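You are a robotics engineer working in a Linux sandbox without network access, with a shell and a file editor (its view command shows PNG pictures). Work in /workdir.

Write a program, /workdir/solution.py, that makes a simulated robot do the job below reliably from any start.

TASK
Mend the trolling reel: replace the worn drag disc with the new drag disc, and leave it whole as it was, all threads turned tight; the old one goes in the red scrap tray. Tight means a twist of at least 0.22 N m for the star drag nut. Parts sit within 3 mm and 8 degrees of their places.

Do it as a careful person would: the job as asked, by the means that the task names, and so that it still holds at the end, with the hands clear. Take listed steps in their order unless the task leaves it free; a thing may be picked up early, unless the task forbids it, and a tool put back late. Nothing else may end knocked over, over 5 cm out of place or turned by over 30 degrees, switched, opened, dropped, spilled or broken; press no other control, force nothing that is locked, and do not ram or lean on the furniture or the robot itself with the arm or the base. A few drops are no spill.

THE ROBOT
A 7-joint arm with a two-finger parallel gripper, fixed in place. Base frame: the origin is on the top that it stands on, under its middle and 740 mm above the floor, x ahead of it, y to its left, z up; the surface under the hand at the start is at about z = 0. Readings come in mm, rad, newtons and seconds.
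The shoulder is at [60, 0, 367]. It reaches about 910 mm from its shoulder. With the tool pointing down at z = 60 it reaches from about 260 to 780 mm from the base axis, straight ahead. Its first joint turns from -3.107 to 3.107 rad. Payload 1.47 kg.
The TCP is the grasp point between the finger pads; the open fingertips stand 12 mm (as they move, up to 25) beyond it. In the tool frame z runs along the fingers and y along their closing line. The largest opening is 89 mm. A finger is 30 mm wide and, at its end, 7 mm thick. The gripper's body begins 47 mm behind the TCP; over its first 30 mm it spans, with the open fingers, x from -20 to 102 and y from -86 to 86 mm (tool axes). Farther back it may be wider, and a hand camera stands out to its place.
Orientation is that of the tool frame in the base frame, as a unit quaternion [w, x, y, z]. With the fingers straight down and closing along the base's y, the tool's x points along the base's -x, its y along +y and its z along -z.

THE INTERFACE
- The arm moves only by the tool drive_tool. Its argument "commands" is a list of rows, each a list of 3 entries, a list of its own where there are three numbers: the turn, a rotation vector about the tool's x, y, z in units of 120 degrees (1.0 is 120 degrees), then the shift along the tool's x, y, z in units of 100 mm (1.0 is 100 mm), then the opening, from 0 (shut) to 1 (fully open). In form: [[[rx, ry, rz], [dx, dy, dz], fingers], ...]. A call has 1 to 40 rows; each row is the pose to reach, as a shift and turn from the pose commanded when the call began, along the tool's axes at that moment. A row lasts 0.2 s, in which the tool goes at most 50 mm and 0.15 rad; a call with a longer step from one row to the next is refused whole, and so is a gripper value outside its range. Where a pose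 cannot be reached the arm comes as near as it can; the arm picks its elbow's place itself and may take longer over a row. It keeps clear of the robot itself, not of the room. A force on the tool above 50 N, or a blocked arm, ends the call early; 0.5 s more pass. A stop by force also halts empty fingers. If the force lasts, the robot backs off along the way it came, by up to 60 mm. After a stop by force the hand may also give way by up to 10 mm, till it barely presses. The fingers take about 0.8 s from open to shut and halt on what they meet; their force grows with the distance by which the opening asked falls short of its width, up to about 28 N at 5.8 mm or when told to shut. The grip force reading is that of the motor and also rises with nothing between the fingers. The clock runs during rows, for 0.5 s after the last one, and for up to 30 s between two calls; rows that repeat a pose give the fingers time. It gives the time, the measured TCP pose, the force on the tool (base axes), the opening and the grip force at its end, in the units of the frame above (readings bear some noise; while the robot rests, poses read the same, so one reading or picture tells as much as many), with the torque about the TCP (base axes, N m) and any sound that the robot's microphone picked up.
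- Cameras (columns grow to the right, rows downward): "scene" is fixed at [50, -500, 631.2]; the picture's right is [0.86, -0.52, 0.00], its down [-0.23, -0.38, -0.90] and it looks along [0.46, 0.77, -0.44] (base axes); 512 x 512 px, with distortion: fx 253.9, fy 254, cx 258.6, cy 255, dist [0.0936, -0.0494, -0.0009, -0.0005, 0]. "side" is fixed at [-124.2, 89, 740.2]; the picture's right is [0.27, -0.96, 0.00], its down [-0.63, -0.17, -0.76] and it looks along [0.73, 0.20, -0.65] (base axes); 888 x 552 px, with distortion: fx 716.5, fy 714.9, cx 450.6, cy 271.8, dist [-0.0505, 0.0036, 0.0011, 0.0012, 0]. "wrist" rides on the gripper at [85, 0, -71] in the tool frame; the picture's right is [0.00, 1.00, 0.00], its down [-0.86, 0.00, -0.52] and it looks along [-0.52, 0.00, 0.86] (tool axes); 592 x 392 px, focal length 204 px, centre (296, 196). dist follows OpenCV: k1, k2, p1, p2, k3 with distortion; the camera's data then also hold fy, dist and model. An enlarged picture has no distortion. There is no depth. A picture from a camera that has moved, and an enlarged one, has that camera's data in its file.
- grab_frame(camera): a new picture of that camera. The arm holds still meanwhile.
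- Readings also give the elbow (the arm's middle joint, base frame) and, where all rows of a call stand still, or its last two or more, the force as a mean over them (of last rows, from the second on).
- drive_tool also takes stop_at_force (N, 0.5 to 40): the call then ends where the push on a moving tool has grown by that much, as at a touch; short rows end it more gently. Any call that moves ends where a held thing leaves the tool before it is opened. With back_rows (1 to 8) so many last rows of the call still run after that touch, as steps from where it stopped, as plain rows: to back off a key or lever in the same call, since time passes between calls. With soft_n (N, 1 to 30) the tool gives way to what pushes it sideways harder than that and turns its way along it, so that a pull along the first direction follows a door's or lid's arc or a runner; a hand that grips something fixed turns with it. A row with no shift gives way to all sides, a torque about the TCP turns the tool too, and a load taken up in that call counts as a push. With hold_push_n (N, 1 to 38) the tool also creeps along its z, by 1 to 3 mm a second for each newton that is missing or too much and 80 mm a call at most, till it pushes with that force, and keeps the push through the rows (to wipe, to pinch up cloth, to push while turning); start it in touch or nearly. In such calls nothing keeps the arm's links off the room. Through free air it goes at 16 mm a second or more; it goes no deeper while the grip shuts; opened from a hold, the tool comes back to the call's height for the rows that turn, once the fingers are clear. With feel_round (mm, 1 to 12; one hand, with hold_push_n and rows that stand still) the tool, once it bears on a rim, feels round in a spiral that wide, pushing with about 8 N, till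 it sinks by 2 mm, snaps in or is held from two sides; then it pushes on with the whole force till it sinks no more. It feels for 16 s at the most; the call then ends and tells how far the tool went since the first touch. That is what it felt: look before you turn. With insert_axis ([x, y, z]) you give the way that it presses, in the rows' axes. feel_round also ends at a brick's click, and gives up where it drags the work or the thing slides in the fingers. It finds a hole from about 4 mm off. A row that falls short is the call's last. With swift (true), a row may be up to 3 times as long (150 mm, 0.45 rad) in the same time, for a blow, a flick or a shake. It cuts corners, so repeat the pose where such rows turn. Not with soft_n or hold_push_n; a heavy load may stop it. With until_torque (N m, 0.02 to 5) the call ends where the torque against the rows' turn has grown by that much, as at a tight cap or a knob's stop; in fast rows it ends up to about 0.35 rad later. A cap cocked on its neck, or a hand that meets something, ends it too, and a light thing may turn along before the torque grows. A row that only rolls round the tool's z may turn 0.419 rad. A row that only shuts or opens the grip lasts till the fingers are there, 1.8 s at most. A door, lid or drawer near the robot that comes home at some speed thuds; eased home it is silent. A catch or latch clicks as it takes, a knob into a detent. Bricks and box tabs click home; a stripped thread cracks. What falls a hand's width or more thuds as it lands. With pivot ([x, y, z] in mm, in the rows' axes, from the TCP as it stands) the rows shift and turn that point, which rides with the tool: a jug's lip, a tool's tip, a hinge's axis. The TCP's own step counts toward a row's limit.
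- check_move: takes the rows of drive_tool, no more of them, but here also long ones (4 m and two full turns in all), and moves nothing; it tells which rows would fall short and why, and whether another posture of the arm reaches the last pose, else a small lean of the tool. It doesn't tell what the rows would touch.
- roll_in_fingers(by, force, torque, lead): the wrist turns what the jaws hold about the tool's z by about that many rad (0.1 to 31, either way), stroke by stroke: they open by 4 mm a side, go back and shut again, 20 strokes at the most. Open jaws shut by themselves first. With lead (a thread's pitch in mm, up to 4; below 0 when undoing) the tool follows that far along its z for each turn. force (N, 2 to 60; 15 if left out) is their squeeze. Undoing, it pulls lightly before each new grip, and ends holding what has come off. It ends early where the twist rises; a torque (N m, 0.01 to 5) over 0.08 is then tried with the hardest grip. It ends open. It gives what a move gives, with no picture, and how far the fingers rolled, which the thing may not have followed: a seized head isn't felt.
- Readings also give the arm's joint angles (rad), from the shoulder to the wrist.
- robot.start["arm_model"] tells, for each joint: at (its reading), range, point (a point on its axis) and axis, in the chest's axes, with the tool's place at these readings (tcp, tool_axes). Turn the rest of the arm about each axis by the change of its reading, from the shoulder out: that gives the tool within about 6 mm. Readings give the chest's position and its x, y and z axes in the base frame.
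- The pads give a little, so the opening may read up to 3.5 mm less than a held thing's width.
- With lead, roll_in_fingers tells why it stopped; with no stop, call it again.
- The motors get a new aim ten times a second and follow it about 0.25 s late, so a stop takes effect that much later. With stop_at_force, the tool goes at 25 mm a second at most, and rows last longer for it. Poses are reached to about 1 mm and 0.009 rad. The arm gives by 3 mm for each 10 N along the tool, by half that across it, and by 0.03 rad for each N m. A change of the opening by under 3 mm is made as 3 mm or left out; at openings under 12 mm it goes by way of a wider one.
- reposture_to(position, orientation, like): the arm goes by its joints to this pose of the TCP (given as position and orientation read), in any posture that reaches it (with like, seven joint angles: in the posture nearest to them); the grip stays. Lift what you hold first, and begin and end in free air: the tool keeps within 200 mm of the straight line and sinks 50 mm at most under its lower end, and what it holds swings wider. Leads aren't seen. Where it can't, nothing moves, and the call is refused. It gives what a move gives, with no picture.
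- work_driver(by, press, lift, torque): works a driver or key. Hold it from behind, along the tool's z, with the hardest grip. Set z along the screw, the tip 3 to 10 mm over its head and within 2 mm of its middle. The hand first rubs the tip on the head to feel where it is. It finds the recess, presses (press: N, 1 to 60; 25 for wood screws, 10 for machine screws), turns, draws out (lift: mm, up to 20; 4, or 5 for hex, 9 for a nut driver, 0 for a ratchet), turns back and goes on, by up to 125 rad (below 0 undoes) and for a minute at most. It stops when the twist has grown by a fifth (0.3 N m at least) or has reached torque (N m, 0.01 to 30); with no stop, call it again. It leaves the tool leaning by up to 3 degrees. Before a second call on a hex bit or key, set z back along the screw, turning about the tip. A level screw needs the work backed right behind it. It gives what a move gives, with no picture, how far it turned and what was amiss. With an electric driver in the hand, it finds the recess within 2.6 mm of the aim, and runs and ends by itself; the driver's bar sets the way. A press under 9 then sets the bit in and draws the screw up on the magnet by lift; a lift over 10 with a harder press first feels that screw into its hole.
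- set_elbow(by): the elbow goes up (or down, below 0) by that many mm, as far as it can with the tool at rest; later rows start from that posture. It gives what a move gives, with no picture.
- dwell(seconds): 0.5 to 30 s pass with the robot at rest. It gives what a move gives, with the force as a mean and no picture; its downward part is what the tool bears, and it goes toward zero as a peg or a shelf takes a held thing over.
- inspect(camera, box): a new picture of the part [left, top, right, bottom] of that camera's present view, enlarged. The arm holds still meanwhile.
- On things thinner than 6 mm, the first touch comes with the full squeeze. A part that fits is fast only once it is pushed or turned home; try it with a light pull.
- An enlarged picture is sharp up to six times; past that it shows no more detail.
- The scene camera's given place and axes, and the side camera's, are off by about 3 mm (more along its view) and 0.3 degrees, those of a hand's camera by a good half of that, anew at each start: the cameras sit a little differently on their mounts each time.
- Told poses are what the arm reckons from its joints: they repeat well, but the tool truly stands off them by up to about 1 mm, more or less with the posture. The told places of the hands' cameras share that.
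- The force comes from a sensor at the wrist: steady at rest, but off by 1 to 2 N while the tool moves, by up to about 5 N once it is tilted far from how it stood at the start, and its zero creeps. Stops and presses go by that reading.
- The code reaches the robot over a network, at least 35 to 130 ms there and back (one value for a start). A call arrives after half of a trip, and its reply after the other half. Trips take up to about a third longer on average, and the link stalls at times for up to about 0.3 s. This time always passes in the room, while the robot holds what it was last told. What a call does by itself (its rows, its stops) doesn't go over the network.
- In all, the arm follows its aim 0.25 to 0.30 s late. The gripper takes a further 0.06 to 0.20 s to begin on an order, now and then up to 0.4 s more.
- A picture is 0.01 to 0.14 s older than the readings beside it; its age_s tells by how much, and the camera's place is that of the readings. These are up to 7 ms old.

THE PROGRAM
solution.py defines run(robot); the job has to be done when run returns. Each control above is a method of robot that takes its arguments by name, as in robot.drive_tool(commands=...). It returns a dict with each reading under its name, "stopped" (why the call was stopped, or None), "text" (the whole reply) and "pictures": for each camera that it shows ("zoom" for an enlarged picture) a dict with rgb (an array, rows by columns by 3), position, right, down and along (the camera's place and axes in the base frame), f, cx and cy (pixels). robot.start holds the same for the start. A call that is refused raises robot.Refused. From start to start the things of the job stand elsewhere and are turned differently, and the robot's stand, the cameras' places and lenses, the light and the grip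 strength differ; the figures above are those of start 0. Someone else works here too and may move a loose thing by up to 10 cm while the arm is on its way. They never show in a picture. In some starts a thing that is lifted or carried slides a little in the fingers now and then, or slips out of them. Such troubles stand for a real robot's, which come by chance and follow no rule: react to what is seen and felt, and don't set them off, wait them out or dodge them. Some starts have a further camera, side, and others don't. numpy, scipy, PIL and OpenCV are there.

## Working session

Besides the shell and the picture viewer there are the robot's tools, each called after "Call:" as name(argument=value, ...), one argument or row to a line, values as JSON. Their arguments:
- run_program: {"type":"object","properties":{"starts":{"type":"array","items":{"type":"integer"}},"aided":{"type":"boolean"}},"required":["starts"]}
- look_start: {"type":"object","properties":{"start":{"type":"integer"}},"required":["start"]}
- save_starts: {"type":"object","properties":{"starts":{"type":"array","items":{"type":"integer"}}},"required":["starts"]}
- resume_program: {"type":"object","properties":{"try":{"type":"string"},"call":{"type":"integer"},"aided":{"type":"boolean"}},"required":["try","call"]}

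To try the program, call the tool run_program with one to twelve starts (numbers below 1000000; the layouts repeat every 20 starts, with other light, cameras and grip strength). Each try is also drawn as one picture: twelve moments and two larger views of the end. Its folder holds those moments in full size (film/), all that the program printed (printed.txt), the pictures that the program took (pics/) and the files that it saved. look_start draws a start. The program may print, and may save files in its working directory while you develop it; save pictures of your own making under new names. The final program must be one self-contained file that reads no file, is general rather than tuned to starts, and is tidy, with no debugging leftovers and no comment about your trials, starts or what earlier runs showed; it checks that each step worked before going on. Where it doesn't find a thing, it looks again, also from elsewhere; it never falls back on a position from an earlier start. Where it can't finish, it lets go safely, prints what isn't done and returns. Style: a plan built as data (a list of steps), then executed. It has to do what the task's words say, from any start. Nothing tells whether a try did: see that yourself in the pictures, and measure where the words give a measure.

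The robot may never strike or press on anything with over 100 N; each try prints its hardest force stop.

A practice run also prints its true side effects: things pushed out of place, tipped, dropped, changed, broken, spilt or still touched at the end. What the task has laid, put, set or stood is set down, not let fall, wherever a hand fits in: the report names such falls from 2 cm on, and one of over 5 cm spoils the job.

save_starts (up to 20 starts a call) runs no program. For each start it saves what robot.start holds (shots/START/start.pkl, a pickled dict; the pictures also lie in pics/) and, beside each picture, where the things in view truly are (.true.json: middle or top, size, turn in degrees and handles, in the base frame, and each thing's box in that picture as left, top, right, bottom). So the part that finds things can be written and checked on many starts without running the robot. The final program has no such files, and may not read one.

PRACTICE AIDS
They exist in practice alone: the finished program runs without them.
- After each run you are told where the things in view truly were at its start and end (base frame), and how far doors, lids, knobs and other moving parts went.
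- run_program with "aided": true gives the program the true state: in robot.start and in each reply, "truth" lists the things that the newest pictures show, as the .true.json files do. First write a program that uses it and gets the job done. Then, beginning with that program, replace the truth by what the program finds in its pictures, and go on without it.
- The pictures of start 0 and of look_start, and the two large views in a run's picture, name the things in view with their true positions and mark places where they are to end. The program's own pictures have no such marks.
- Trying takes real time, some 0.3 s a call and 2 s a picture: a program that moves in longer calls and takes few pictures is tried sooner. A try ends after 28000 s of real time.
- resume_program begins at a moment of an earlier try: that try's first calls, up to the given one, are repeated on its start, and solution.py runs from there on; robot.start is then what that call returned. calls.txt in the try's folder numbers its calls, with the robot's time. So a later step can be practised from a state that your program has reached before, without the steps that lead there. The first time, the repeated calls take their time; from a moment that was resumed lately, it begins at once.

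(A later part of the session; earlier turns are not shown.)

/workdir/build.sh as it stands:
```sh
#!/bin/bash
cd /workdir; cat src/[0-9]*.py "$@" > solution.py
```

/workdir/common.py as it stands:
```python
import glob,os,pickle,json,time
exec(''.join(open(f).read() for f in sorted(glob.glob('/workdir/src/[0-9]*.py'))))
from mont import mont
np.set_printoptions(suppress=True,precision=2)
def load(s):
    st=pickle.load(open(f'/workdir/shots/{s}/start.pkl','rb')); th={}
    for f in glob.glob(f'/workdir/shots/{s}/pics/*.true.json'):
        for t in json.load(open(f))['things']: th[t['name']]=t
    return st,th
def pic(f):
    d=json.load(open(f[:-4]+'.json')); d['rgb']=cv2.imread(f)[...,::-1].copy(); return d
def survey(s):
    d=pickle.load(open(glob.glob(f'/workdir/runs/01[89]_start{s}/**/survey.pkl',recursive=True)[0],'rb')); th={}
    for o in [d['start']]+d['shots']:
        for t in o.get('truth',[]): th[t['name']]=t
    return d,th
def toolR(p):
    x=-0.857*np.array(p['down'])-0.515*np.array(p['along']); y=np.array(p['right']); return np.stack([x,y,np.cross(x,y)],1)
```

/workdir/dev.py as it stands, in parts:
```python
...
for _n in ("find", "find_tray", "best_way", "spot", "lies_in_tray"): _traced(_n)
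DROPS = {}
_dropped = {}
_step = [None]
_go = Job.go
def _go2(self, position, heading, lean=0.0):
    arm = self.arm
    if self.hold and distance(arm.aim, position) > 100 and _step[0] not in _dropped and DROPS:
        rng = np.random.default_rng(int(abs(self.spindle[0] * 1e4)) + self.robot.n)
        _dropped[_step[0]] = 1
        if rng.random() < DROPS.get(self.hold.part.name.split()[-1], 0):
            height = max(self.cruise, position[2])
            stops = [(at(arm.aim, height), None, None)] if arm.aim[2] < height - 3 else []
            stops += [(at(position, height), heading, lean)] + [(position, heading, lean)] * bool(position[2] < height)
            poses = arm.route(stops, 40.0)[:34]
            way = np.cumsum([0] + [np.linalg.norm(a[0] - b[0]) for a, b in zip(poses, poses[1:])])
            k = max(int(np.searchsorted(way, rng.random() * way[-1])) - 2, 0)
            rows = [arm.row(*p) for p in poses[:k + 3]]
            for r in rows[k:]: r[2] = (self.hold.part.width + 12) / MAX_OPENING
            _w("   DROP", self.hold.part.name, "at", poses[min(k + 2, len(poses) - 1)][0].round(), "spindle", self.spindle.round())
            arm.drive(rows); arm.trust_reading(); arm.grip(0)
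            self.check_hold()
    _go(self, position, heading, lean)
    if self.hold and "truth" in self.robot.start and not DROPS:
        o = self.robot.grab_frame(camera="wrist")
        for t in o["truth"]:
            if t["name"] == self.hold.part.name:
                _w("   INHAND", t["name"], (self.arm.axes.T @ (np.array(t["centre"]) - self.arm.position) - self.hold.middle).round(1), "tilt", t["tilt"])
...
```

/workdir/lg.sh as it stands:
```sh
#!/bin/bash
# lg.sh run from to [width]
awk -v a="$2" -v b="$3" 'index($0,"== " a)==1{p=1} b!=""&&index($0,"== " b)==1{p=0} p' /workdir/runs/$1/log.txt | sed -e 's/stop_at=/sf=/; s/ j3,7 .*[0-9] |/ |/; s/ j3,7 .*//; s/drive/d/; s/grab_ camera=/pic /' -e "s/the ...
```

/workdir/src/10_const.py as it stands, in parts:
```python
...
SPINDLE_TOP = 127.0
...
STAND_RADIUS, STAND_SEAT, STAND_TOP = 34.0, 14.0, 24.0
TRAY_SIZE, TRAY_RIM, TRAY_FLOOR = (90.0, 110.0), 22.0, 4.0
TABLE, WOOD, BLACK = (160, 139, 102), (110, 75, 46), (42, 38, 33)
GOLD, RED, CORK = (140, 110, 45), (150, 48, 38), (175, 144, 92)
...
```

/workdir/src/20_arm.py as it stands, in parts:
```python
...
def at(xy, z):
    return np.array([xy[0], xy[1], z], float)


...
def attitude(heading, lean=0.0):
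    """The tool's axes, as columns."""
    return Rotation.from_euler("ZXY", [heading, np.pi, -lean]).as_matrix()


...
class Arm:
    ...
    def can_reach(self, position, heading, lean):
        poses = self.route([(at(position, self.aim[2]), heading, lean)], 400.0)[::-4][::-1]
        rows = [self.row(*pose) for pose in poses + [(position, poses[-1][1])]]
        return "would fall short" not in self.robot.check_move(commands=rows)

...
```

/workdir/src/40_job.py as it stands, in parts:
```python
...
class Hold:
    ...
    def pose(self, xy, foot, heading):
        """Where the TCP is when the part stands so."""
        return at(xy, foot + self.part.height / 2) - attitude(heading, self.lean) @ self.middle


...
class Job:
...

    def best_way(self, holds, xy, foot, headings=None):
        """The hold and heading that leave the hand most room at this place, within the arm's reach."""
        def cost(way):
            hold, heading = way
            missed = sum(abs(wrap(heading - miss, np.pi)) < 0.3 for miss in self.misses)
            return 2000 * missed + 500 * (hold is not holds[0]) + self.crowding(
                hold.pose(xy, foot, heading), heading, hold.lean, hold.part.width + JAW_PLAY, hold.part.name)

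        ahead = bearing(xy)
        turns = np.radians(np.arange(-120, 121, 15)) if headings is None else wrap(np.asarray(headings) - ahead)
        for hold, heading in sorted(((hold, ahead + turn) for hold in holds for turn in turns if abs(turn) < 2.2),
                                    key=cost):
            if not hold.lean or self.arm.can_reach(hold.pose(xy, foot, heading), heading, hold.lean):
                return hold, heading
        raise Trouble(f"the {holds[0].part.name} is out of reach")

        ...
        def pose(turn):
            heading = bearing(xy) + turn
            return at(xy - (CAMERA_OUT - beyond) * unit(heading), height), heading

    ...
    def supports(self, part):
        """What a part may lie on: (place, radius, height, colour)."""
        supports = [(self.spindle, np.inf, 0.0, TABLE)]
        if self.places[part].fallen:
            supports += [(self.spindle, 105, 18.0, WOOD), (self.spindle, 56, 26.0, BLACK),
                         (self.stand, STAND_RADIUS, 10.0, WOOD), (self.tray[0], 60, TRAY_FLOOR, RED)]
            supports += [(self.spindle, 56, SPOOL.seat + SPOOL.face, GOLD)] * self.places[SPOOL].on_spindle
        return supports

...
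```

```bash
cd /workdir && ./lg.sh 023_start25 "push on" "" 220 | head -70
```

```text
== push on the cap
 369 d7  t791 p[361.8,53.6,165.2] F[0.9,1.2,-1.3] Tz-0.02 w88.8
 370 pic wrist | new  [380,285,37] y2 t0; spool [380,285,63] y0 t0; ring [380,285,82] y67 t0; sleeve [380,285,93] y0 t0; nut [380,285,107] y43 t0; cap [308,51,8] y14 t0; worn [562,129,7] y-24 t0; tray [561,131,11] y27 t0
   SPOT spindle cap 0.05 [315. 141.] 0.0
 371 d18  t796 p[335.3,118.8,270.1] F[0.4,1.1,-1.6] Tz-0.01 w88.8
 372 pic wrist | new  [380,285,37] y2 t0; spool [380,285,63] y0 t0; ring [380,285,82] y67 t0; sleeve [380,285,93] y0 t0; nut [380,285,107] y43 t0; cap [308,51,8] y14 t0; tray [561,131,11] y27 t0; stand [558,307,12] y-8 t
   SPOT spindle cap 0.82 [308.  53.] 0.0
 373 d16  t800 p[295.5,121.7,165.1] F[0.7,1.1,-1.2] Tz0.00 w88.8
 374 pic wrist | new  [380,285,37] y2 t0; spool [380,285,63] y0 t0; ring [380,285,82] y67 t0; sleeve [380,285,93] y0 t0; nut [380,285,107] y43 t0; cap [308,51,8] y14 t0; worn [562,129,7] y-24 t0; tray [561,131,11] y27 t0
   SPOT spindle cap 0.95 [307.  52.] 0.0
   FOUND spindle cap [306.8  52. ] foot 0.0 turn 23
   HEADING 12 (bearing 12) [-7.   0.  19.5]
 375 d18  t804 p[314.6,53.3,55.7] F[0.7,1.0,-1.3] Tz-0.01 w30.0
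 376 d9 sf=4 t807 p[314.4,53.7,27.7] F[0.5,1.0,-1.2] Tz-0.01 w30.0
 377 d1  t808 p[314.4,53.9,27.7] F[0.6,1.0,-1.4] Tz-0.01 w16.0
 378 d4 sf=10 t810 p[314.5,53.7,42.9] F[0.9,1.3,-0.9] Tz-0.02 w16.0
   HEADING 23 (bearing 23) [-7.   0.  19.5]
 379 d12  t813 p[338.3,120.2,57.3] F[0.6,0.9,-1.1] Tz-0.01 w16.0
 380 d24 sf=3 t816 p[338.6,120.0,27.3] F[0.2,0.7,0.3] Tz-0.01 w16.0 | stop 13: force; [line]
 381 d1  t817 p[338.6,119.9,27.3] F[0.5,1.0,-1.0] Tz-0.01 w16.0
 382 d1  t818 p[338.6,120.0,27.3] F[0.4,1.0,-1.4] Tz-0.01 w30.0
 383 d5  t820 p[338.7,119.9,165.2] F[0.5,1.0,-1.4] Tz-0.02 w30.0
 384 d14  t823 p[361.2,54.0,165.1] F[0.3,1.0,-1.2] Tz-0.02 w88.8
 385 pic wrist | new  [380,285,37] y2 t0; spool [380,285,63] y0 t0; ring [380,285,82] y67 t0; sleeve [380,285,93] y0 t0; nut [380,285,107] y43 t0; cap [333,117,8] y26 t0; worn [562,129,7] y-24 t0; tray [561,131,11] y27 t
   SPOT spindle cap 0.93 [333. 117.] 0.0
   FOUND spindle cap [332.5 117.2] foot 0.0 turn 35
   HEADING 23 (bearing 23) [ 0.   0.  19.5]
 386 d18  t828 p[332.4,117.4,55.5] F[0.4,0.9,-1.1] Tz-0.01 w29.5
 387 d9 sf=4 t830 p[333.1,117.3,27.7] F[0.5,0.9,-1.4] Tz-0.01 w29.5
 388 d1  t831 p[333.0,117.3,27.7] F[0.5,1.0,-1.3] Tz-0.01 w16.0
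 389 d3 sf=10 t833 p[332.2,117.1,42.3] F[0.5,1.1,-1.2] Tz-0.02 w16.0
   DROP spindle cap at [361. 218. 172.] spindle [380. 285.]
 390 d8  t836 p[361.5,217.8,173.2] F[0.3,1.0,-1.6] Tz-0.01 w28.0 | heard: thud
 391 d1  t838 p[360.7,218.4,172.2] F[0.6,0.9,-1.4] Tz-0.01 w0.0
 392 d1  t839 p[360.8,218.4,172.4] F[0.7,1.0,-1.4] Tz-0.01 w0.0
!! TROUBLE the spindle cap slipped out of the fingers
 393 pic wrist | new  [380,285,37] y2 t0; spool [380,285,63] y0 t0; ring [380,285,82] y67 t0; sleeve [380,285,93] y0 t0; nut [380,285,107] y43 t0; cap [559,245,8] y103 t90; stand [558,307,12] y-8 t0; tray [561,131,11] y2
 394 d1  t840 p[360.7,218.2,172.3] F[0.5,1.0,-1.3] Tz-0.01 w14.0
 395 d9  t843 p[360.4,219.2,269.6] F[0.7,1.1,-1.3] Tz-0.01 w88.8
 396 pic wrist | new  [380,285,37] y2 t0; spool [380,285,63] y0 t0; ring [380,285,82] y67 t0; sleeve [380,285,93] y0 t0; nut [380,285,107] y43 t0; cap [559,245,8] y103 t90; worn [562,129,7] y-24 t0; stand [558,307,12] y-
   SPOT spindle cap 0.39 [341. 284.] 26.0
 397 d18  t847 p[360.8,218.9,269.1] F[0.5,0.9,-1.6] Tz-0.01 w88.8
 398 pic wrist | new  [380,285,37] y2 t0; spool [380,285,63] y0 t0; ring [380,285,82] y67 t0; sleeve [380,285,93] y0 t0; nut [380,285,107] y43 t0; cap [559,245,8] y103 t90; worn [562,129,7] y-24 t0; tray [561,131,11] y27
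   SPOT spindle cap 0.42 [433. 300.] 26.0
 399 d18  t852 p[378.4,256.7,164.6] F[0.4,1.0,-1.4] Tz-0.01 w88.8
 400 pic wrist | new  [380,285,37] y2 t0; spool [380,285,63] y0 t0; ring [380,285,82] y67 t0; sleeve [380,285,93] y0 t0; nut [380,285,107] y43 t0; cap [559,245,8] y103 t90; worn [562,129,7] y-24 t0; stand [558,307,12] y-
   SPOT spindle cap 0.32 [421. 293.] 26.0
 401 d23  t857 p[360.8,218.5,269.3] F[0.5,0.9,-1.3] Tz-0.01 w88.8
 402 pic wrist | new  [380,285,37] y2 t0; spool [380,285,63] y0 t0; ring [380,285,82] y67 t0; sleeve [380,285,93] y0 t0; nut [380,285,107] y43 t0; cap [559,245,8] y103 t90; worn [562,129,7] y-24 t0; tray [561,131,11] y27
   SPOT spindle cap 0.72 [555. 244.] 0.0
 403 d17  t862 p[492.5,213.6,164.7] F[0.5,0.8,-1.3] Tz-0.01 w88.8
 404 pic wrist | new  [380,285,37] y2 t0; spool [380,285,63] y0 t0; ring [380,285,82] y67 t0; sleeve [380,285,93] y0 t0; nut [380,285,107] y43 t0; cap [559,245,8] y103 t90; worn [562,129,7] y-24 t0; tray [561,131,11] y27
   SPOT spindle cap 0.88 [558. 245.] 0.0
   FOUND spindle cap [557.9 245.2] foot 0.0 turn 35
   HEADING 86 (bearing 26) [ 0.   0.  19.5]
 405 d10  t865 p[557.5,244.8,165.1] F[0.4,0.7,-1.4] Tz-0.01 w30.0
 406 d36 sf=4 t872 p[558.0,245.1,24.6] F[0.3,0.9,-1.0] Tz-0.02 w30.0 | stop 36: force; [line]
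 407 d1 sf=10 t873 p[558.0,245.0,25.7] F[0.3,0.8,-1.4] Tz-0.01 w30.0
 408 d1  t875 p[558.0,245.0,25.6] F[0.3,1.0,-1.3] Tz-0.02 w18.0
 409 d30 sf=10 t881 p[557.6,244.9,172.8] F[0.4,1.1,-1.3] Tz-0.03 w18.0
   HEADING 23 (bearing 23) [ 0.   0.  19.5]
 410 d14  t885 p[331.3,116.6,57.8] F[0.5,1.0,-1.4] Tz-0.02 w18.0
 411 d24 sf=3 t888 p[332.4,117.3,25.7] F[0.6,0.7,-1.2] Tz-0.02 w18.0 | stop 14: force; [line]
 412 d1  t889 p[331.5,116.6,25.9] F[0.6,0.7,-1.1] Tz-0.02 w18.0
 413 d1  t890 p[331.5,116.6,25.8] F[0.5,1.0,-1.3] Tz-0.01 w29.5
 414 d5  t892 p[331.2,117.0,164.8] F[0.5,0.9,-1.3] Tz-0.03 w29.5
 415 d14  t895 p[361.7,53.9,165.3] F[0.4,1.0,-1.1] Tz-0.02 w88.8
 416 pic wrist | new  [380,285,37] y2 t0; spool [380,285,63] y0 t0; ring [380,285,82] y67 t0; sleeve [380,285,93] y0 t0; nut [380,285,107] y43 t0; cap [332,117,8] y38 t90; worn [562,129,7] y-24 t0; tray [561,131,11] y27 
   SPOT spindle cap 0.89 [332. 117.] 0.0
   FOUND spindle cap [332.8 116.6] foot 0.0 turn -28
```

```bash
cd /workdir && ./lg.sh 023_start23 "take off the cap" "take off the nut" 250 | cut -c1-230 | head -50; cat rp.py; cat mont.py; ls runs | tail -30 | tr '\n' ' '
```

```text
== take off the cap
  17 d23  t42 p[284.8,-329.1,164.5] F[-0.3,-0.8,0.5] Tz0.00 w29.7
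  18 d7 sf=4 t44 p[285.3,-329.7,146.7] F[0.3,-1.0,0.8] Tz0.00 w29.7
  19 d1  t45 p[285.3,-329.6,146.6] F[0.3,-0.6,0.8] Tz0.01 w16.0
  20 d15 sf=40 t48 p[285.5,-329.7,168.6] F[0.0,-0.7,0.1] Tz-0.01 w16.0 | heard: pop
  21 d1 sf=10 t49 p[285.2,-329.5,173.0] F[-0.1,-0.6,0.1] Tz0.00 w16.0
   HEADING -79 (bearing -79) [ 0.   0.  19.5]
   DROP spindle cap at [ 199. -387.  172.] spindle [ 286. -329.]
  22 d3  t50 p[198.5,-387.2,172.7] F[0.4,-0.9,0.3] Tz0.00 w28.0
  23 d1  t52 p[199.2,-387.0,172.9] F[0.1,-0.7,0.0] Tz0.00 w0.0
  24 d1  t52 p[199.2,-387.0,172.9] F[0.0,-0.8,0.0] Tz0.00 w0.0
!! TROUBLE the spindle cap slipped out of the fingers
  25 pic wrist | new  [230,-495,17] y-106 t0; spool [285,-330,63] y-90 t0; ring [285,-330,82] y-90 t0; sleeve [285,-330,93] y-90 t0; nut [285,-330,107] y-90 t0; cap [204,-299,8] y-150 t90; stand [230,-495,12] y-106 t0; tray [267,-
  26 d1  t54 p[199.2,-387.0,172.8] F[0.0,-0.7,0.0] Tz0.00 w14.0
  27 d7  t56 p[200.6,-386.8,269.9] F[-0.2,-0.8,0.5] Tz0.00 w88.5
  28 pic wrist | new  [230,-495,17] y-106 t0; spool [285,-330,63] y-90 t0; ring [285,-330,82] y-90 t0; sleeve [285,-330,93] y-90 t0; nut [285,-330,107] y-90 t0; cap [204,-299,8] y-150 t90; stand [230,-495,12] y-106 t0; tray [267,-
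   SPOT spindle cap 0.73 [ 205. -301.] 0.0
  29 d9  t58 p[242.9,-241.1,164.3] F[-0.2,-0.9,0.1] Tz0.01 w88.5
  30 pic wrist | new  [230,-495,17] y-106 t0; spool [285,-330,63] y-90 t0; ring [285,-330,82] y-90 t0; sleeve [285,-330,93] y-90 t0; nut [285,-330,107] y-90 t0; cap [204,-299,8] y-150 t90; stand [230,-495,12] y-106 t0
   SPOT spindle cap 0.82 [ 205. -299.] 0.0
   FOUND spindle cap [ 205.4 -298.8] foot 0.0 turn -30
   HEADING -169 (bearing -64) [-7.   0.  19.5]
  31 d8  t61 p[198.7,-300.6,165.0] F[-0.2,-1.1,0.1] Tz0.00 w30.5
  32 d36 sf=4 t69 p[198.5,-300.3,24.9] F[-0.4,-0.8,1.1] Tz0.01 w30.5 | stop 36: force; [line]
  33 d1 sf=10 t70 p[198.3,-300.2,26.2] F[-0.4,-0.8,0.4] Tz0.00 w30.5
  34 d1  t71 p[198.3,-300.1,26.3] F[-0.2,-0.6,0.6] Tz0.00 w18.5
  35 d30 sf=10 t78 p[198.6,-299.8,172.4] F[-0.1,-0.9,0.2] Tz0.00 w18.5
   HEADING -79 (bearing -79) [-7.   0.  19.5]
  36 d18  t81 p[142.7,-431.4,172.0] F[0.2,-1.4,0.4] Tz0.00 w0.0 | heard: thud / stop 14: the held thing left the tool; [meas]
  37 d1  t82 p[142.7,-431.6,172.2] F[0.2,-0.8,0.1] Tz0.00 w0.0
!! TROUBLE the spindle cap slipped out of the fingers
  38 pic wrist | new  [230,-495,17] y-106 t0; spool [285,-330,63] y-90 t0; ring [285,-330,82] y-90 t0; sleeve [285,-330,93] y-90 t0; nut [285,-330,107] y-90 t0; cap [123,-383,8] y-91 t90; stand [230,-495,12] y-106 t0; tray [267,-6
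  39 d1  t83 p[142.7,-431.6,172.2] F[0.1,-0.8,0.3] Tz0.00 w14.0
  40 d6  t85 p[141.3,-424.6,270.6] F[0.1,-0.9,0.2] Tz-0.01 w88.8
  41 pic wrist | new  [230,-495,17] y-106 t0; spool [285,-330,63] y-90 t0; ring [285,-330,82] y-90 t0; sleeve [285,-330,93] y-90 t0; nut [285,-330,107] y-90 t0; cap [123,-383,8] y-91 t90; stand [230,-495,12] y-106 t0; tray [267,-6
   SPOT spindle cap 0.80 [ 125. -383.] 0.0
  42 d5  t87 p[113.5,-313.2,165.0] F[0.0,-0.7,0.1] Tz0.00 w88.8
  43 pic wrist | new  [230,-495,17] y-106 t0; spool [285,-330,63] y-90 t0; ring [285,-330,82] y-90 t0; sleeve [285,-330,93] y-90 t0; nut [285,-330,107] y-90 t0; cap [123,-383,8] y-91 t90; stand [230,-495,12] y-106 t0; tray [267,-6
   SPOT spindle cap 0.86 [ 125. -382.] 0.0
   FOUND spindle cap [ 123.9 -381.6] foot 0.0 turn -30
   HEADING -80 (bearing -80) [ 0.   0.  19.5]
  44 d3  t89 p[124.3,-382.3,164.6] F[0.1,-0.7,0.3] Tz0.01 w30.5
  45 d36 sf=4 t96 p[124.0,-382.3,24.9] F[0.2,-0.6,1.1] Tz0.00 w30.5 | stop 36: force; [line]
  46 d1 sf=10 t97 p[123.9,-381.9,26.3] F[0.2,-1.4,0.4] Tz0.00 w30.5
  47 d1  t98 p[123.9,-382.0,26.3] F[0.2,-1.3,0.4] Tz0.00 w16.5
  48 d30 sf=10 t105 p[124.4,-381.8,167.3] F[0.2,-0.8,0.1] Tz-0.01 w0.0 | heard: thud / stop 29: the held thing left the tool; [meas]
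  49 d1  t106 p[124.5,-382.0,167.2] F[0.2,-0.8,-0.1] Tz-0.01 w0.0
!! TROUBLE the spindle cap slipped out of the fingers
  50 pic wrist | new  [230,-495,17] y-106 t0; spool [285,-330,63] y-90 t0; ring [285,-330,82] y-90 t0; sleeve [285,-330,93] y-90 t0; nut [285,-330,107] y-90 t0; cap [114,-373,8] y-128 t177; stand [230,-495,12] y-106 t0; tray [267,
  51 d1  t107 p[124.5,-381.9,167.1] F[0.4,-0.8,-0.1] Tz-0.01 w14.0
# run pictures with their truth
from common import *
import re
def runpics(run):
    """[(call, camera, file, truth, note)]"""
    files=sorted(glob.glob(f'{run}/pics/*.png')); files=[f for f in files if not os.path.basename(f).startswith('000')]
    log=open(f'{run}/log.txt').read().split('\n')
    calls=[(i,l) for i,l in enumerate(log) if re.match(r'\s*\d+ (grab_|inspe)',l)]
    out=[]; step=None
    for (i,l),f in zip(calls,files):
        n=int(l.split()[0]); tf=f'{run}/truth_{n:03d}.json'
        tr={t['name']:t for t in json.load(open(tf))} if os.path.exists(tf) else {}
        out.append((n,os.path.basename(f)[4:-4],f,tr,log[i+1] if i+1<len(log) else ''))
    assert len(calls)==len(files),(len(calls),len(files))
    return out
def shift_of(run):
    m=re.search(r'shift \[(.*?)\]',open(f'{run}/log.txt').read()); return np.array([float(x) for x in m.group(1).split()])
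def viewof(run,f):
    p=pic(f); return View(p,hand=True,shift=toolR(p)@shift_of(run))
import sys,cv2,numpy as np
def mont(files,out,cols,w):
    ims=[]
    for f in files:
        im=cv2.imread(f) if isinstance(f,str) else f
        h=int(im.shape[0]*w/im.shape[1]); ims.append(cv2.resize(im,(w,h),interpolation=cv2.INTER_AREA if w<im.shape[1] else cv2.INTER_CUBIC))
    H=max(i.shape[0] for i in ims)
    rows=(len(ims)+cols-1)//cols
    M=np.zeros((rows*H,cols*w,3),np.uint8)
    for k,i in enumerate(ims):
        M[k//cols*H:k//cols*H+i.shape[0],k%cols*w:k%cols*w+w]=i
        cv2.putText(M,str(k),(k%cols*w+3,k//cols*H+16),0,0.55,(0,255,255),2)
    cv2.imwrite(out,M)
if __name__=='__main__':
    mont(sys.argv[4:],sys.argv[1],int(sys.argv[2]),int(sys.argv[3]))
019_start37 019_start38 019_start39 020_start0 020_start10 020_start19 020_start3 020_start5 020_start6 021_start0 021_start1 021_start11 021_start12 021_start13 021_start14 021_start15 021_start2 021_start4 021_start7 021_start8 021_start9 022_start16 022_start17 022_start18 023_start20 023_start21 023_start22 023_start23 023_start24 023_start25 
```

```bash
cd /workdir && python - <<'E'
import re
p='src/40_job.py'; s=open(p).read()
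s=s.replace('''            supports += [(self.spindle, 105, 18.0, WOOD), (self.spindle, 56, 26.0, BLACK),
                         (self.stand, STAND_RADIUS, 10.0, WOOD), (self.tray[0], 60, TRAY_FLOOR, RED)]
''','''            supports += [(self.spindle, 105, 18.0, WOOD), (self.tray[0], 60, TRAY_FLOOR, RED)]
''')
s=s.replace('''            if not hold.lean or self.arm.can_reach(hold.pose(xy, foot, heading), heading, hold.lean):
                return hold, heading
''','''            tcp = hold.pose(xy, foot, heading)
            if not self.meets_spindle(tcp, heading, hold.lean) and (
                    not hold.lean or self.arm.can_reach(tcp, heading, hold.lean)):
                return hold, heading
''')
s=s.replace('''    def best_way(self''','''    def meets_spindle(self, tcp, heading, lean):
        """Whether the spindle's tip would be inside the hand's body."""
        x, y, z = (at(self.spindle, SPINDLE_TOP) - tcp) @ attitude(heading, lean)
        return z < -40 and (-30 if z > -70 else -55) < x < 135 and abs(y) < 95

    def best_way(self''')
open(p,'w').write(s)
p='dev.py'; s=open(p).read()
s=s.replace('''if self.hold and "truth" in self.robot.start and not DROPS:''','''if self.hold and "truth" in self.robot.start and INHAND:''').replace("DROPS = {}\n","DROPS = {}\nINHAND = False\n")
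open(p,'w').write(s)
E
./build.sh dev.py && python -c "import solution"
```

```text
(no output)
```

Call:
run_program(
  starts=[40,41,42,43,44,45,46,47,48,49,50,51],
  aided=true,
)

```text
start 40: the program ran to its end; ended at 551 s after 280 calls; force stops 0; side effects: none; picture: runs/024_start40/film.png
truly, at the start (base frame, mm): new drag disc middle [502.0, 216.0, 17.0], turned -30.0 degrees; reel spool middle [380.0, 285.0, 63.0], turned 0.0 degrees; pressure ring middle [380.0, 285.0, 82.0], turned 0.0 degrees; spacer sleeve middle [380.0, 285.0, 93.0], turned 0.0 degrees; star drag nut middle [380.0, 285.0, 107.0], turned 0.0 degrees; spindle cap middle [380.0, 285.0, 127.0], turned 0.0 degrees; red scrap tray inside top [692.0, 269.0, 4.0], turned -23.0 degrees; peg stand middle [502.0, 216.0, 12.0], turned -30.0 degrees; leaflet middle [480.0, 503.0, 133.0], turned -16.0 degrees
truly, at the end (base frame, mm): new drag disc middle [380.0, 285.0, 37.0], turned -76.0 degrees; reel spool middle [380.0, 285.0, 63.0], turned 0.0 degrees; pressure ring middle [380.0, 285.0, 82.0], turned 0.0 degrees; spacer sleeve middle [380.0, 285.0, 93.0], turned 0.0 degrees; star drag nut middle [380.0, 285.0, 107.0], turned 50.0 degrees; spindle cap middle [380.0, 285.0, 127.0], turned 0.0 degrees; worn drag disc middle [694.0, 273.0, 7.0], turned 114.0 degrees; red scrap tray inside top [692.0, 269.0, 4.0], turned -23.0 degrees; leaflet middle [480.0, 503.0, 133.0], turned -16.0 degrees; peg stand middle [502.0, 216.0, 12.0], turned -30.0 degrees; red scrap tray middle [692.0, 269.0, 11.0], turned -23.0 degrees
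The reel is mended.

start 41: the program ran to its end; ended at 568 s after 273 calls; force stops 0; side effects: none; picture: runs/024_start41/film.png
truly, at the start (base frame, mm): new drag disc middle [536.0, 239.0, 17.0], turned 3.0 degrees; reel spool middle [330.0, 285.0, 63.0], turned 0.0 degrees; pressure ring middle [330.0, 285.0, 82.0], turned 0.0 degrees; spacer sleeve middle [330.0, 285.0, 93.0], turned 0.0 degrees; star drag nut middle [330.0, 285.0, 107.0], turned 0.0 degrees; spindle cap middle [330.0, 285.0, 127.0], turned 0.0 degrees; red scrap tray inside top [667.0, 361.0, 4.0], turned -3.0 degrees; peg stand middle [536.0, 239.0, 12.0], turned 3.0 degrees
truly, at the end (base frame, mm): new drag disc middle [330.0, 285.0, 37.0], turned -7.0 degrees; reel spool middle [330.0, 285.0, 63.0], turned 1.0 degrees; pressure ring middle [331.0, 285.0, 82.0], turned 0.0 degrees; spacer sleeve middle [330.0, 285.0, 93.0], turned 0.0 degrees; star drag nut middle [330.0, 285.0, 107.0], turned 54.0 degrees; spindle cap middle [330.0, 285.0, 127.0], turned 0.0 degrees; worn drag disc middle [667.0, 364.0, 7.0], turned 130.0 degrees; red scrap tray inside top [667.0, 361.0, 4.0], turned -3.0 degrees; leaflet middle [352.0, 506.0, 133.0], turned 1.0 degrees; peg stand middle [536.0, 239.0, 12.0], turned 3.0 degrees
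The reel is mended.

start 42: the program ran to its end; ended at 546 s after 270 calls; force stops 0; side effects: none; picture: runs/024_start42/film.png
truly, at the start (base frame, mm): new drag disc middle [274.0, -542.0, 17.0], turned -85.0 degrees; reel spool middle [285.0, -330.0, 63.0], turned -90.0 degrees; pressure ring middle [285.0, -330.0, 82.0], turned -90.0 degrees; spacer sleeve middle [285.0, -330.0, 93.0], turned -90.0 degrees; star drag nut middle [285.0, -330.0, 107.0], turned -90.0 degrees; spindle cap middle [285.0, -330.0, 127.0], turned -90.0 degrees; red scrap tray inside top [214.0, -694.0, 4.0], turned -76.0 degrees; peg stand middle [274.0, -542.0, 12.0], turned -85.0 degrees; leaflet middle [507.0, -312.0, 133.0], turned -79.0 degrees; red scrap tray middle [214.0, -694.0, 11.0], turned -76.0 degrees
truly, at the end (base frame, mm): new drag disc middle [285.0, -330.0, 37.0], turned -72.0 degrees; reel spool middle [285.0, -330.0, 63.0], turned -90.0 degrees; pressure ring middle [285.0, -330.0, 82.0], turned -90.0 degrees; spacer sleeve middle [285.0, -330.0, 93.0], turned -90.0 degrees; star drag nut middle [285.0, -330.0, 107.0], turned -30.0 degrees; spindle cap middle [285.0, -330.0, 127.0], turned -91.0 degrees; worn drag disc middle [213.0, -695.0, 7.0], turned -128.0 degrees; red scrap tray inside top [214.0, -694.0, 4.0], turned -76.0 degrees; leaflet middle [507.0, -312.0, 133.0], turned -79.0 degrees; peg stand middle [274.0, -542.0, 12.0], turned -85.0 degrees
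The reel is mended.

start 43: the program ran to its end; ended at 632 s after 330 calls; force stops 0; side effects: none; picture: runs/024_start43/film.png
truly, at the start (base frame, mm): new drag disc middle [230.0, -495.0, 17.0], turned -106.0 degrees; reel spool middle [285.0, -330.0, 63.0], turned -90.0 degrees; pressure ring middle [285.0, -330.0, 82.0], turned -90.0 degrees; spacer sleeve middle [285.0, -330.0, 93.0], turned -90.0 degrees; star drag nut middle [285.0, -330.0, 107.0], turned -90.0 degrees; spindle cap middle [285.0, -330.0, 127.0], turned -90.0 degrees; red scrap tray inside top [267.0, -670.0, 4.0], turned -69.0 degrees; leaflet middle [543.0, -305.0, 133.0], turned -93.0 degrees; peg stand middle [230.0, -495.0, 12.0], turned -106.0 degrees
truly, at the end (base frame, mm): new drag disc middle [285.0, -330.0, 37.0], turned 168.0 degrees; reel spool middle [285.0, -330.0, 63.0], turned -90.0 degrees; pressure ring middle [285.0, -331.0, 82.0], turned -90.0 degrees; spacer sleeve middle [285.0, -331.0, 93.0], turned -90.0 degrees; star drag nut middle [285.0, -330.0, 107.0], turned -40.0 degrees; spindle cap middle [285.0, -330.0, 127.0], turned -91.0 degrees; worn drag disc middle [264.0, -671.0, 7.0], turned -159.0 degrees; red scrap tray inside top [267.0, -670.0, 4.0], turned -69.0 degrees; leaflet middle [543.0, -305.0, 133.0], turned -93.0 degrees; peg stand middle [230.0, -495.0, 12.0], turned -106.0 degrees; red scrap tray middle [267.0, -670.0, 11.0], turned -69.0 degrees
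fit the spool: the reel spool slipped out of the fingers
fit the spool: the reel spool slipped out of the fingers
screw the nut tight: the star drag nut does not go down its peg
The reel is mended.

start 44: the program ran to its end; ended at 550 s after 277 calls; force stops 2, the hardest at 52 N; side effects: none; picture: runs/024_start44/film.png
truly, at the start (base frame, mm): new drag disc middle [511.0, 120.0, 17.0], turned -12.0 degrees; reel spool middle [330.0, 185.0, 63.0], turned 0.0 degrees; pressure ring middle [330.0, 185.0, 82.0], turned 0.0 degrees; spacer sleeve middle [330.0, 185.0, 93.0], turned 0.0 degrees; star drag nut middle [330.0, 185.0, 107.0], turned 0.0 degrees; spindle cap middle [330.0, 185.0, 127.0], turned 0.0 degrees; red scrap tray inside top [663.0, 278.0, 4.0], turned 15.0 degrees; peg stand middle [511.0, 120.0, 12.0], turned -12.0 degrees; leaflet middle [365.0, 473.0, 133.0], turned -1.0 degrees
truly, at the end (base frame, mm): new drag disc middle [330.0, 185.0, 37.0], turned -23.0 degrees; reel spool middle [330.0, 185.0, 63.0], turned 0.0 degrees; pressure ring middle [330.0, 185.0, 82.0], turned 0.0 degrees; spacer sleeve middle [330.0, 185.0, 93.0], turned 0.0 degrees; star drag nut middle [330.0, 185.0, 107.0], turned 56.0 degrees; spindle cap middle [330.0, 185.0, 127.0], turned -1.0 degrees; worn drag disc middle [662.0, 281.0, 7.0], turned 69.0 degrees; red scrap tray inside top [663.0, 278.0, 4.0], turned 15.0 degrees; peg stand middle [511.0, 120.0, 12.0], turned -12.0 degrees; leaflet middle [365.0, 473.0, 133.0], turned -1.0 degrees
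The reel is mended.

start 45: the program ran to its end; ended at 566 s after 273 calls; force stops 0; side effects: none; picture: runs/024_start45/film.png
truly, at the start (base frame, mm): new drag disc middle [558.0, 307.0, 17.0], turned -8.0 degrees; reel spool middle [380.0, 285.0, 63.0], turned 0.0 degrees; pressure ring middle [380.0, 285.0, 82.0], turned 0.0 degrees; spacer sleeve middle [380.0, 285.0, 93.0], turned 0.0 degrees; star drag nut middle [380.0, 285.0, 107.0], turned 0.0 degrees; spindle cap middle [380.0, 285.0, 127.0], turned 0.0 degrees; red scrap tray inside top [561.0, 131.0, 4.0], turned 27.0 degrees; leaflet middle [447.0, 506.0, 133.0], turned -7.0 degrees
truly, at the end (base frame, mm): new drag disc middle [380.0, 285.0, 37.0], turned 18.0 degrees; reel spool middle [381.0, 285.0, 63.0], turned -1.0 degrees; pressure ring middle [380.0, 285.0, 82.0], turned 0.0 degrees; spacer sleeve middle [381.0, 285.0, 93.0], turned 10.0 degrees; star drag nut middle [380.0, 285.0, 107.0], turned 53.0 degrees; spindle cap middle [380.0, 285.0, 127.0], turned 0.0 degrees; worn drag disc middle [563.0, 130.0, 7.0], turned -16.0 degrees; red scrap tray inside top [561.0, 131.0, 4.0], turned 27.0 degrees; leaflet middle [447.0, 506.0, 133.0], turned -7.0 degrees; peg stand middle [558.0, 307.0, 12.0], turned -8.0 degrees; red scrap tray middle [561.0, 131.0, 11.0], turned 27.0 degrees
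The reel is mended.

start 46: the program ran to its end; ended at 590 s after 295 calls; force stops 0; side effects: none; picture: runs/024_start46/film.png
truly, at the start (base frame, mm): new drag disc middle [184.0, 627.0, 17.0], turned 58.0 degrees; reel spool middle [102.0, 506.0, 63.0], turned 45.0 degrees; pressure ring middle [102.0, 506.0, 82.0], turned 45.0 degrees; spacer sleeve middle [102.0, 506.0, 93.0], turned 45.0 degrees; star drag nut middle [102.0, 506.0, 107.0], turned 45.0 degrees; spindle cap middle [102.0, 506.0, 127.0], turned 45.0 degrees; red scrap tray inside top [344.0, 558.0, 4.0], turned 38.0 degrees; red scrap tray middle [344.0, 558.0, 11.0], turned 38.0 degrees
truly, at the end (base frame, mm): new drag disc middle [102.0, 505.0, 37.0], turned 124.0 degrees; reel spool middle [102.0, 506.0, 63.0], turned 45.0 degrees; pressure ring middle [103.0, 506.0, 82.0], turned 45.0 degrees; spacer sleeve middle [102.0, 506.0, 93.0], turned 40.0 degrees; star drag nut middle [102.0, 506.0, 107.0], turned 88.0 degrees; spindle cap middle [102.0, 506.0, 126.0], turned 46.0 degrees; red scrap tray inside top [344.0, 558.0, 4.0], turned 38.0 degrees; leaflet middle [-112.0, 633.0, 133.0], turned 56.0 degrees; peg stand middle [184.0, 627.0, 12.0], turned 58.0 degrees; red scrap tray middle [344.0, 558.0, 11.0], turned 38.0 degrees
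The reel is mended.

start 47: the program ran to its end; ended at 533 s after 271 calls; force stops 0; side effects: none; picture: runs/024_start47/film.png
truly, at the start (base frame, mm): new drag disc middle [502.0, 336.0, 17.0], turned -18.0 degrees; reel spool middle [330.0, 285.0, 63.0], turned 0.0 degrees; pressure ring middle [330.0, 285.0, 82.0], turned 0.0 degrees; spacer sleeve middle [330.0, 285.0, 93.0], turned 0.0 degrees; star drag nut middle [330.0, 285.0, 107.0], turned 0.0 degrees; spindle cap middle [330.0, 285.0, 127.0], turned 0.0 degrees; red scrap tray inside top [695.0, 225.0, 4.0], turned 14.0 degrees; leaflet middle [263.0, 551.0, 133.0], turned 6.0 degrees
truly, at the end (base frame, mm): new drag disc middle [330.0, 285.0, 37.0], turned 67.0 degrees; reel spool middle [330.0, 285.0, 63.0], turned 0.0 degrees; pressure ring middle [330.0, 285.0, 82.0], turned 0.0 degrees; spacer sleeve middle [330.0, 285.0, 93.0], turned 0.0 degrees; star drag nut middle [330.0, 285.0, 107.0], turned 58.0 degrees; spindle cap middle [330.0, 285.0, 127.0], turned -1.0 degrees; worn drag disc middle [695.0, 229.0, 7.0], turned 71.0 degrees; red scrap tray inside top [696.0, 225.0, 4.0], turned 14.0 degrees; leaflet middle [263.0, 551.0, 133.0], turned 6.0 degrees; peg stand middle [502.0, 336.0, 12.0], turned -18.0 degrees
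The reel is mended.

start 48: the program ran to its end; ended at 519 s after 265 calls; force stops 0; side effects: none; picture: runs/024_start48/film.png
truly, at the start (base frame, mm): new drag disc middle [499.0, 121.0, 17.0], turned 32.0 degrees; reel spool middle [330.0, 185.0, 63.0], turned 0.0 degrees; pressure ring middle [330.0, 185.0, 82.0], turned 0.0 degrees; spacer sleeve middle [330.0, 185.0, 93.0], turned 0.0 degrees; star drag nut middle [330.0, 185.0, 107.0], turned 0.0 degrees; spindle cap middle [330.0, 185.0, 127.0], turned 0.0 degrees; red scrap tray inside top [674.0, 105.0, 4.0], turned 8.0 degrees; leaflet middle [405.0, 458.0, 133.0], turned 2.0 degrees; peg stand middle [499.0, 121.0, 12.0], turned 32.0 degrees
truly, at the end (base frame, mm): new drag disc middle [330.0, 185.0, 37.0], turned -9.0 degrees; reel spool middle [330.0, 185.0, 63.0], turned 0.0 degrees; pressure ring middle [330.0, 185.0, 82.0], turned 0.0 degrees; spacer sleeve middle [330.0, 185.0, 93.0], turned 0.0 degrees; star drag nut middle [330.0, 185.0, 107.0], turned 62.0 degrees; spindle cap middle [330.0, 185.0, 127.0], turned 0.0 degrees; worn drag disc middle [673.0, 108.0, 7.0], turned 80.0 degrees; red scrap tray inside top [674.0, 105.0, 4.0], turned 8.0 degrees; peg stand middle [499.0, 121.0, 12.0], turned 32.0 degrees; leaflet middle [405.0, 458.0, 133.0], turned 2.0 degrees
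The reel is mended.

start 49: the program ran to its end; ended at 590 s after 278 calls; force stops 0; side effects: none; picture: runs/024_start49/film.png
truly, at the start (base frame, mm): new drag disc middle [499.0, 171.0, 17.0], turned 12.0 degrees; reel spool middle [330.0, 235.0, 63.0], turned 0.0 degrees; pressure ring middle [330.0, 235.0, 82.0], turned 0.0 degrees; spacer sleeve middle [330.0, 235.0, 93.0], turned 0.0 degrees; star drag nut middle [330.0, 235.0, 107.0], turned 0.0 degrees; spindle cap middle [330.0, 235.0, 127.0], turned 0.0 degrees; red scrap tray inside top [705.0, 286.0, 4.0], turned 9.0 degrees
truly, at the end (base frame, mm): new drag disc middle [330.0, 235.0, 37.0], turned 120.0 degrees; reel spool middle [330.0, 235.0, 63.0], turned 0.0 degrees; pressure ring middle [330.0, 235.0, 82.0], turned -1.0 degrees; spacer sleeve middle [330.0, 235.0, 93.0], turned 0.0 degrees; star drag nut middle [330.0, 235.0, 107.0], turned 58.0 degrees; spindle cap middle [330.0, 235.0, 127.0], turned 0.0 degrees; worn drag disc middle [705.0, 291.0, 7.0], turned 87.0 degrees; red scrap tray inside top [705.0, 286.0, 4.0], turned 9.0 degrees; peg stand middle [499.0, 171.0, 12.0], turned 12.0 degrees; leaflet middle [459.0, 490.0, 133.0], turned -5.0 degrees
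The reel is mended.

start 50: the program ran to its end; ended at 543 s after 284 calls; force stops 0; side effects: none; picture: runs/024_start50/film.png
truly, at the start (base frame, mm): new drag disc middle [312.0, 344.0, 17.0], turned -107.0 degrees; reel spool middle [285.0, 570.0, 63.0], turned -90.0 degrees; pressure ring middle [285.0, 570.0, 82.0], turned -90.0 degrees; spacer sleeve middle [285.0, 570.0, 93.0], turned -90.0 degrees; star drag nut middle [285.0, 570.0, 107.0], turned -90.0 degrees; spindle cap middle [285.0, 570.0, 127.0], turned -90.0 degrees; red scrap tray inside top [403.0, 227.0, 4.0], turned -94.0 degrees
truly, at the end (base frame, mm): new drag disc middle [285.0, 570.0, 37.0], turned 13.0 degrees; reel spool middle [285.0, 570.0, 63.0], turned -90.0 degrees; pressure ring middle [286.0, 570.0, 82.0], turned -91.0 degrees; spacer sleeve middle [286.0, 570.0, 93.0], turned -90.0 degrees; star drag nut middle [285.0, 570.0, 107.0], turned 21.0 degrees; spindle cap middle [286.0, 570.0, 126.0], turned -90.0 degrees; worn drag disc middle [408.0, 227.0, 7.0], turned 106.0 degrees; red scrap tray inside top [403.0, 227.0, 4.0], turned -94.0 degrees; leaflet middle [574.0, 540.0, 133.0], turned -89.0 degrees; peg stand middle [312.0, 344.0, 12.0], turned -107.0 degrees
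The reel is mended.

start 51: the program ran to its end; ended at 560 s after 272 calls; force stops 0; side effects: none; picture: runs/024_start51/film.png
truly, at the start (base frame, mm): new drag disc middle [496.0, 332.0, 17.0], turned -27.0 degrees; reel spool middle [330.0, 285.0, 63.0], turned 0.0 degrees; pressure ring middle [330.0, 285.0, 82.0], turned 0.0 degrees; spacer sleeve middle [330.0, 285.0, 93.0], turned 0.0 degrees; star drag nut middle [330.0, 285.0, 107.0], turned 0.0 degrees; spindle cap middle [330.0, 285.0, 127.0], turned 0.0 degrees; red scrap tray inside top [665.0, 301.0, 4.0], turned 3.0 degrees; leaflet middle [348.0, 523.0, 133.0], turned -9.0 degrees
truly, at the end (base frame, mm): new drag disc middle [330.0, 285.0, 37.0], turned 12.0 degrees; reel spool middle [330.0, 285.0, 63.0], turned 0.0 degrees; pressure ring middle [330.0, 285.0, 82.0], turned 0.0 degrees; spacer sleeve middle [330.0, 285.0, 93.0], turned 0.0 degrees; star drag nut middle [330.0, 285.0, 107.0], turned 47.0 degrees; spindle cap middle [330.0, 285.0, 127.0], turned 0.0 degrees; worn drag disc middle [666.0, 303.0, 7.0], turned 131.0 degrees; red scrap tray inside top [665.0, 301.0, 4.0], turned 3.0 degrees; leaflet middle [348.0, 523.0, 133.0], turned -9.0 degrees; peg stand middle [496.0, 332.0, 12.0], turned -27.0 degrees; red scrap tray middle [665.0, 301.0, 11.0], turned 3.0 degrees
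The reel is mended.
```

```bash
cd /workdir && grep -B4 -A4 "passed its limit" runs/024_start44/log.txt | cut -c1-250; echo; ./lg.sh 024_start46 "put the worn" "fit the new" 330 | tail -8; echo; ./lg.sh 024_start43 "fit the spool" "fit the pres" 170 | grep -v "pic wrist"
```

```text
 270 drive1  t539 p[330.2,185.6,146.8] F[0.0,-0.1,-0.2] Tz0.00 w30.0 j3,7 2.0 0.9
 271 drive2  t540 p[329.9,185.6,165.0] F[0.2,-0.1,0.1] Tz0.00 w30.0 j3,7 2.1 1.0
 272 drive4  t542 p[330.2,184.4,175.4] F[0.1,-0.1,-0.2] Tz0.00 w0.0 j3,7 2.1 1.0
 273 drive13 stop_at=3 t544 p[330.7,184.3,160.1] F[0.0,-0.4,0.8] Tz0.00 w0.0 j3,7 2.0 0.9 | stopped in row 11: the force on the tool changed by as much as was asked; the commanded pose now lies on the row's line,as far along as the tool got
 274 drive3 hold_pu=38 t546 p[331.9,185.3,158.8] F[-1.6,-1.2,5.0] Tz0.01 w0.0 j3,7 2.0 0.9 | heard: snap / stops so far: 1,the hardest at 52 N / stopped in row 3: the force on the tool passed its limit at 52 N (the readings are from after the stop); 
 275 drive3 hold_pu=38 t547 p[332.7,186.2,158.9] F[-1.6,-1.3,5.1] Tz0.01 w0.0 j3,7 2.0 0.9 | stops so far: 2,the hardest at 52 N / stopped in row 3: the force on the tool passed its limit at 52 N (the readings are from after the stop); the commanded 
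 276 drive3 hold_pu=2 t548 p[332.6,186.2,159.1] F[0.0,0.1,0.1] Tz0.00 w0.0 j3,7 2.0 0.9 | stops so far: 2,the hardest at 52 N
== move the hand clear
 277 drive7  t550 p[332.8,185.9,300.3] F[-0.2,0.0,0.0] Tz0.00 w0.0 j3,7 2.4 1.0 | stops so far: 2,the hardest at 52 N

 130 d23 sf=3 t270 p[346.5,556.6,36.7] F[-0.2,-0.1,-0.5] Tz0.02 w46.3 | stop 13: force; [line]
 131 d1  t270 p[345.8,556.0,36.8] F[-0.2,-0.1,-0.4] Tz0.01 w46.3
 132 d1  t271 p[345.8,556.0,36.8] F[-0.2,-0.1,-0.4] Tz0.01 w56.4
 133 d5  t273 p[346.5,555.9,165.4] F[-0.3,0.1,-0.5] Tz0.00 w56.4
 134 d14  t276 p[331.6,537.7,210.3] F[0.1,0.0,-0.5] Tz0.00 w56.4
 135 pic wrist | new  [184,627,17] y58 t0; spool [214,259,23] y59 t0; ring [14,346,4] y98 t0; sleeve [134,331,7] y77 t0; nut [278,444,7] y124 t0; cap [198,363,8] y69 t0; worn [341,562,7] y130 t0; tray [344,558,11] y38 t0; stand [184,627,12] y58 t0
   TRAY [342.8 559.8] 38
   INTRAY True

== fit the spool
 149 d8  t306 p[32.3,-408.8,165.2] F[0.2,-0.1,0.2] Tz0.00 w88.8
   SPOT reel spool 0.64 [  30. -459.] 0.0
   FOUND reel spool [  28.8 -459. ] foot 0.0 turn -94
   HEADING -94 (bearing -94) [ 0.   0.  29.5]
 151 d7  t308 p[28.3,-459.4,79.7] F[0.2,-0.4,0.0] Tz0.01 w49.7
 152 d9 sf=4 t311 p[29.0,-459.4,52.1] F[0.0,-0.3,0.2] Tz0.00 w49.7
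 153 d1  t312 p[29.0,-459.1,51.9] F[-0.1,-0.4,0.3] Tz-0.01 w36.0
 154 d3 sf=10 t313 p[28.6,-459.1,67.1] F[-0.1,-0.3,-1.7] Tz0.01 w36.0
 155 d16  t314 p[29.3,-458.8,177.2] F[0.2,-0.3,-0.4] Tz0.01 w0.0 | stop 4: the held thing left the tool; [meas]
 156 d1  t315 p[29.3,-458.9,177.3] F[-0.1,-0.3,0.0] Tz0.00 w0.0
!! TROUBLE the reel spool slipped out of the fingers
 158 d1  t316 p[29.3,-458.9,177.2] F[0.0,-0.2,0.1] Tz0.00 w14.0
 159 d6  t318 p[29.4,-459.5,269.5] F[-0.1,-0.3,0.0] Tz0.00 w88.8
   SPOT reel spool 0.67 [  27. -467.] 0.0
 161 d4  t320 p[30.3,-416.8,164.5] F[-0.1,-0.2,0.2] Tz0.01 w88.8
   SPOT reel spool 0.64 [  27. -465.] 0.0
   FOUND reel spool [  25.8 -464.6] foot 0.0 turn -113
   HEADING -113 (bearing -94) [ 0.   0.  29.5]
 163 d4  t321 p[26.2,-464.9,165.1] F[0.1,-0.1,0.1] Tz0.01 w50.1
 164 d31 sf=4 t328 p[25.7,-465.0,48.5] F[0.1,0.1,0.8] Tz0.01 w50.1 | stop 31: force; [line]
 165 d1 sf=10 t329 p[25.8,-464.8,49.7] F[0.1,-0.1,-0.1] Tz0.00 w50.1
 166 d1  t330 p[26.0,-465.0,50.7] F[-0.2,-0.2,0.0] Tz-0.01 w36.0
 167 d30 sf=10 t333 p[26.2,-464.5,101.4] F[-0.1,0.1,-0.2] Tz0.01 w0.0 | stop 11: the held thing left the tool; [meas]
 168 d1  t334 p[26.2,-464.5,101.4] F[-0.1,-0.1,-0.2] Tz0.00 w0.0
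!! TROUBLE the reel spool slipped out of the fingers
 170 d1  t334 p[26.2,-464.5,101.3] F[-0.1,0.0,-0.2] Tz0.01 w14.0
 171 d13 sf=15 t338 p[26.1,-464.4,165.5] F[0.0,0.0,-0.1] Tz0.01 w14.0
 172 d8  t340 p[25.9,-464.0,270.5] F[0.0,0.0,-0.1] Tz0.00 w88.8
   SPOT reel spool 0.67 [  26. -469.] 0.0
 174 d4  t341 p[29.1,-418.5,164.6] F[0.1,-0.2,0.1] Tz0.01 w88.8
   SPOT reel spool 0.64 [  26. -466.] 0.0
   FOUND reel spool [  25.5 -465.5] foot 0.0 turn -128
   HEADING -128 (bearing -94) [ 0.   0.  29.5]
 176 d6  t343 p[25.6,-465.8,164.8] F[0.1,-0.1,-0.1] Tz0.00 w50.1
 177 d31 sf=4 t350 p[25.1,-465.3,48.8] F[0.0,-0.1,0.5] Tz0.00 w50.1 | stop 31: force; [line]
 178 d1 sf=10 t351 p[25.2,-465.5,50.1] F[-0.2,0.0,0.1] Tz0.00 w50.1
 179 d1  t353 p[25.4,-465.4,50.7] F[-0.3,-0.3,0.0] Tz-0.02 w36.0
 180 d30 sf=10 t359 p[25.6,-465.3,197.6] F[-0.1,0.3,-1.5] Tz0.00 w36.0
   HEADING -94 (bearing -94) [ 0.   0.  29.5]
 181 d10  t362 p[28.3,-458.0,82.4] F[-0.2,-0.1,-1.6] Tz0.00 w36.0
 182 d24 sf=3 t365 p[28.6,-458.7,50.5] F[-0.4,-0.1,-1.6] Tz0.01 w36.0 | stop 14: force; [line]
 183 d1  t366 p[28.6,-458.5,50.4] F[-0.4,-0.3,-1.3] Tz0.00 w36.0
 184 d1  t367 p[28.6,-458.5,50.4] F[-0.3,-0.1,-0.1] Tz0.01 w49.7
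 185 d4  t369 p[29.0,-458.1,164.5] F[-0.2,-0.1,-0.2] Tz0.00 w49.7
 186 d3  t370 p[32.4,-408.4,165.0] F[-0.2,-0.3,-0.2] Tz0.00 w88.8
   SPOT reel spool 0.64 [  30. -458.] 0.0
   FOUND reel spool [  28.5 -457.9] foot 0.0 turn -94
   HEADING -94 (bearing -94) [ 0.   0.  29.5]
 188 d7  t372 p[28.3,-457.2,80.8] F[-0.4,0.0,-0.1] Tz0.01 w49.7
 189 d9 sf=4 t374 p[29.1,-458.1,52.3] F[-0.4,-0.1,-0.1] Tz0.00 w49.7
 190 d1  t376 p[29.0,-458.2,52.4] F[-0.5,-0.2,0.1] Tz0.00 w36.0
 191 d3 sf=10 t377 p[29.1,-458.0,67.5] F[-0.2,-0.1,-1.8] Tz0.01 w36.0
 192 d16  t381 p[284.8,-329.6,192.4] F[-0.3,0.0,-1.7] Tz0.00 w36.0
 193 d29 sf=4 t387 p[285.0,-330.5,92.2] F[-0.3,-0.1,-1.2] Tz0.00 w36.0 | stop 26: force; [line]
 194 d1  t387 p[284.9,-330.5,92.2] F[-0.2,-0.2,-1.5] Tz0.00 w36.0
 195 d1  t388 p[285.0,-330.5,92.2] F[-0.2,0.0,-0.1] Tz0.01 w49.7
 196 d3  t390 p[284.5,-330.3,165.1] F[-0.2,-0.1,-0.3] Tz0.00 w50.1
```

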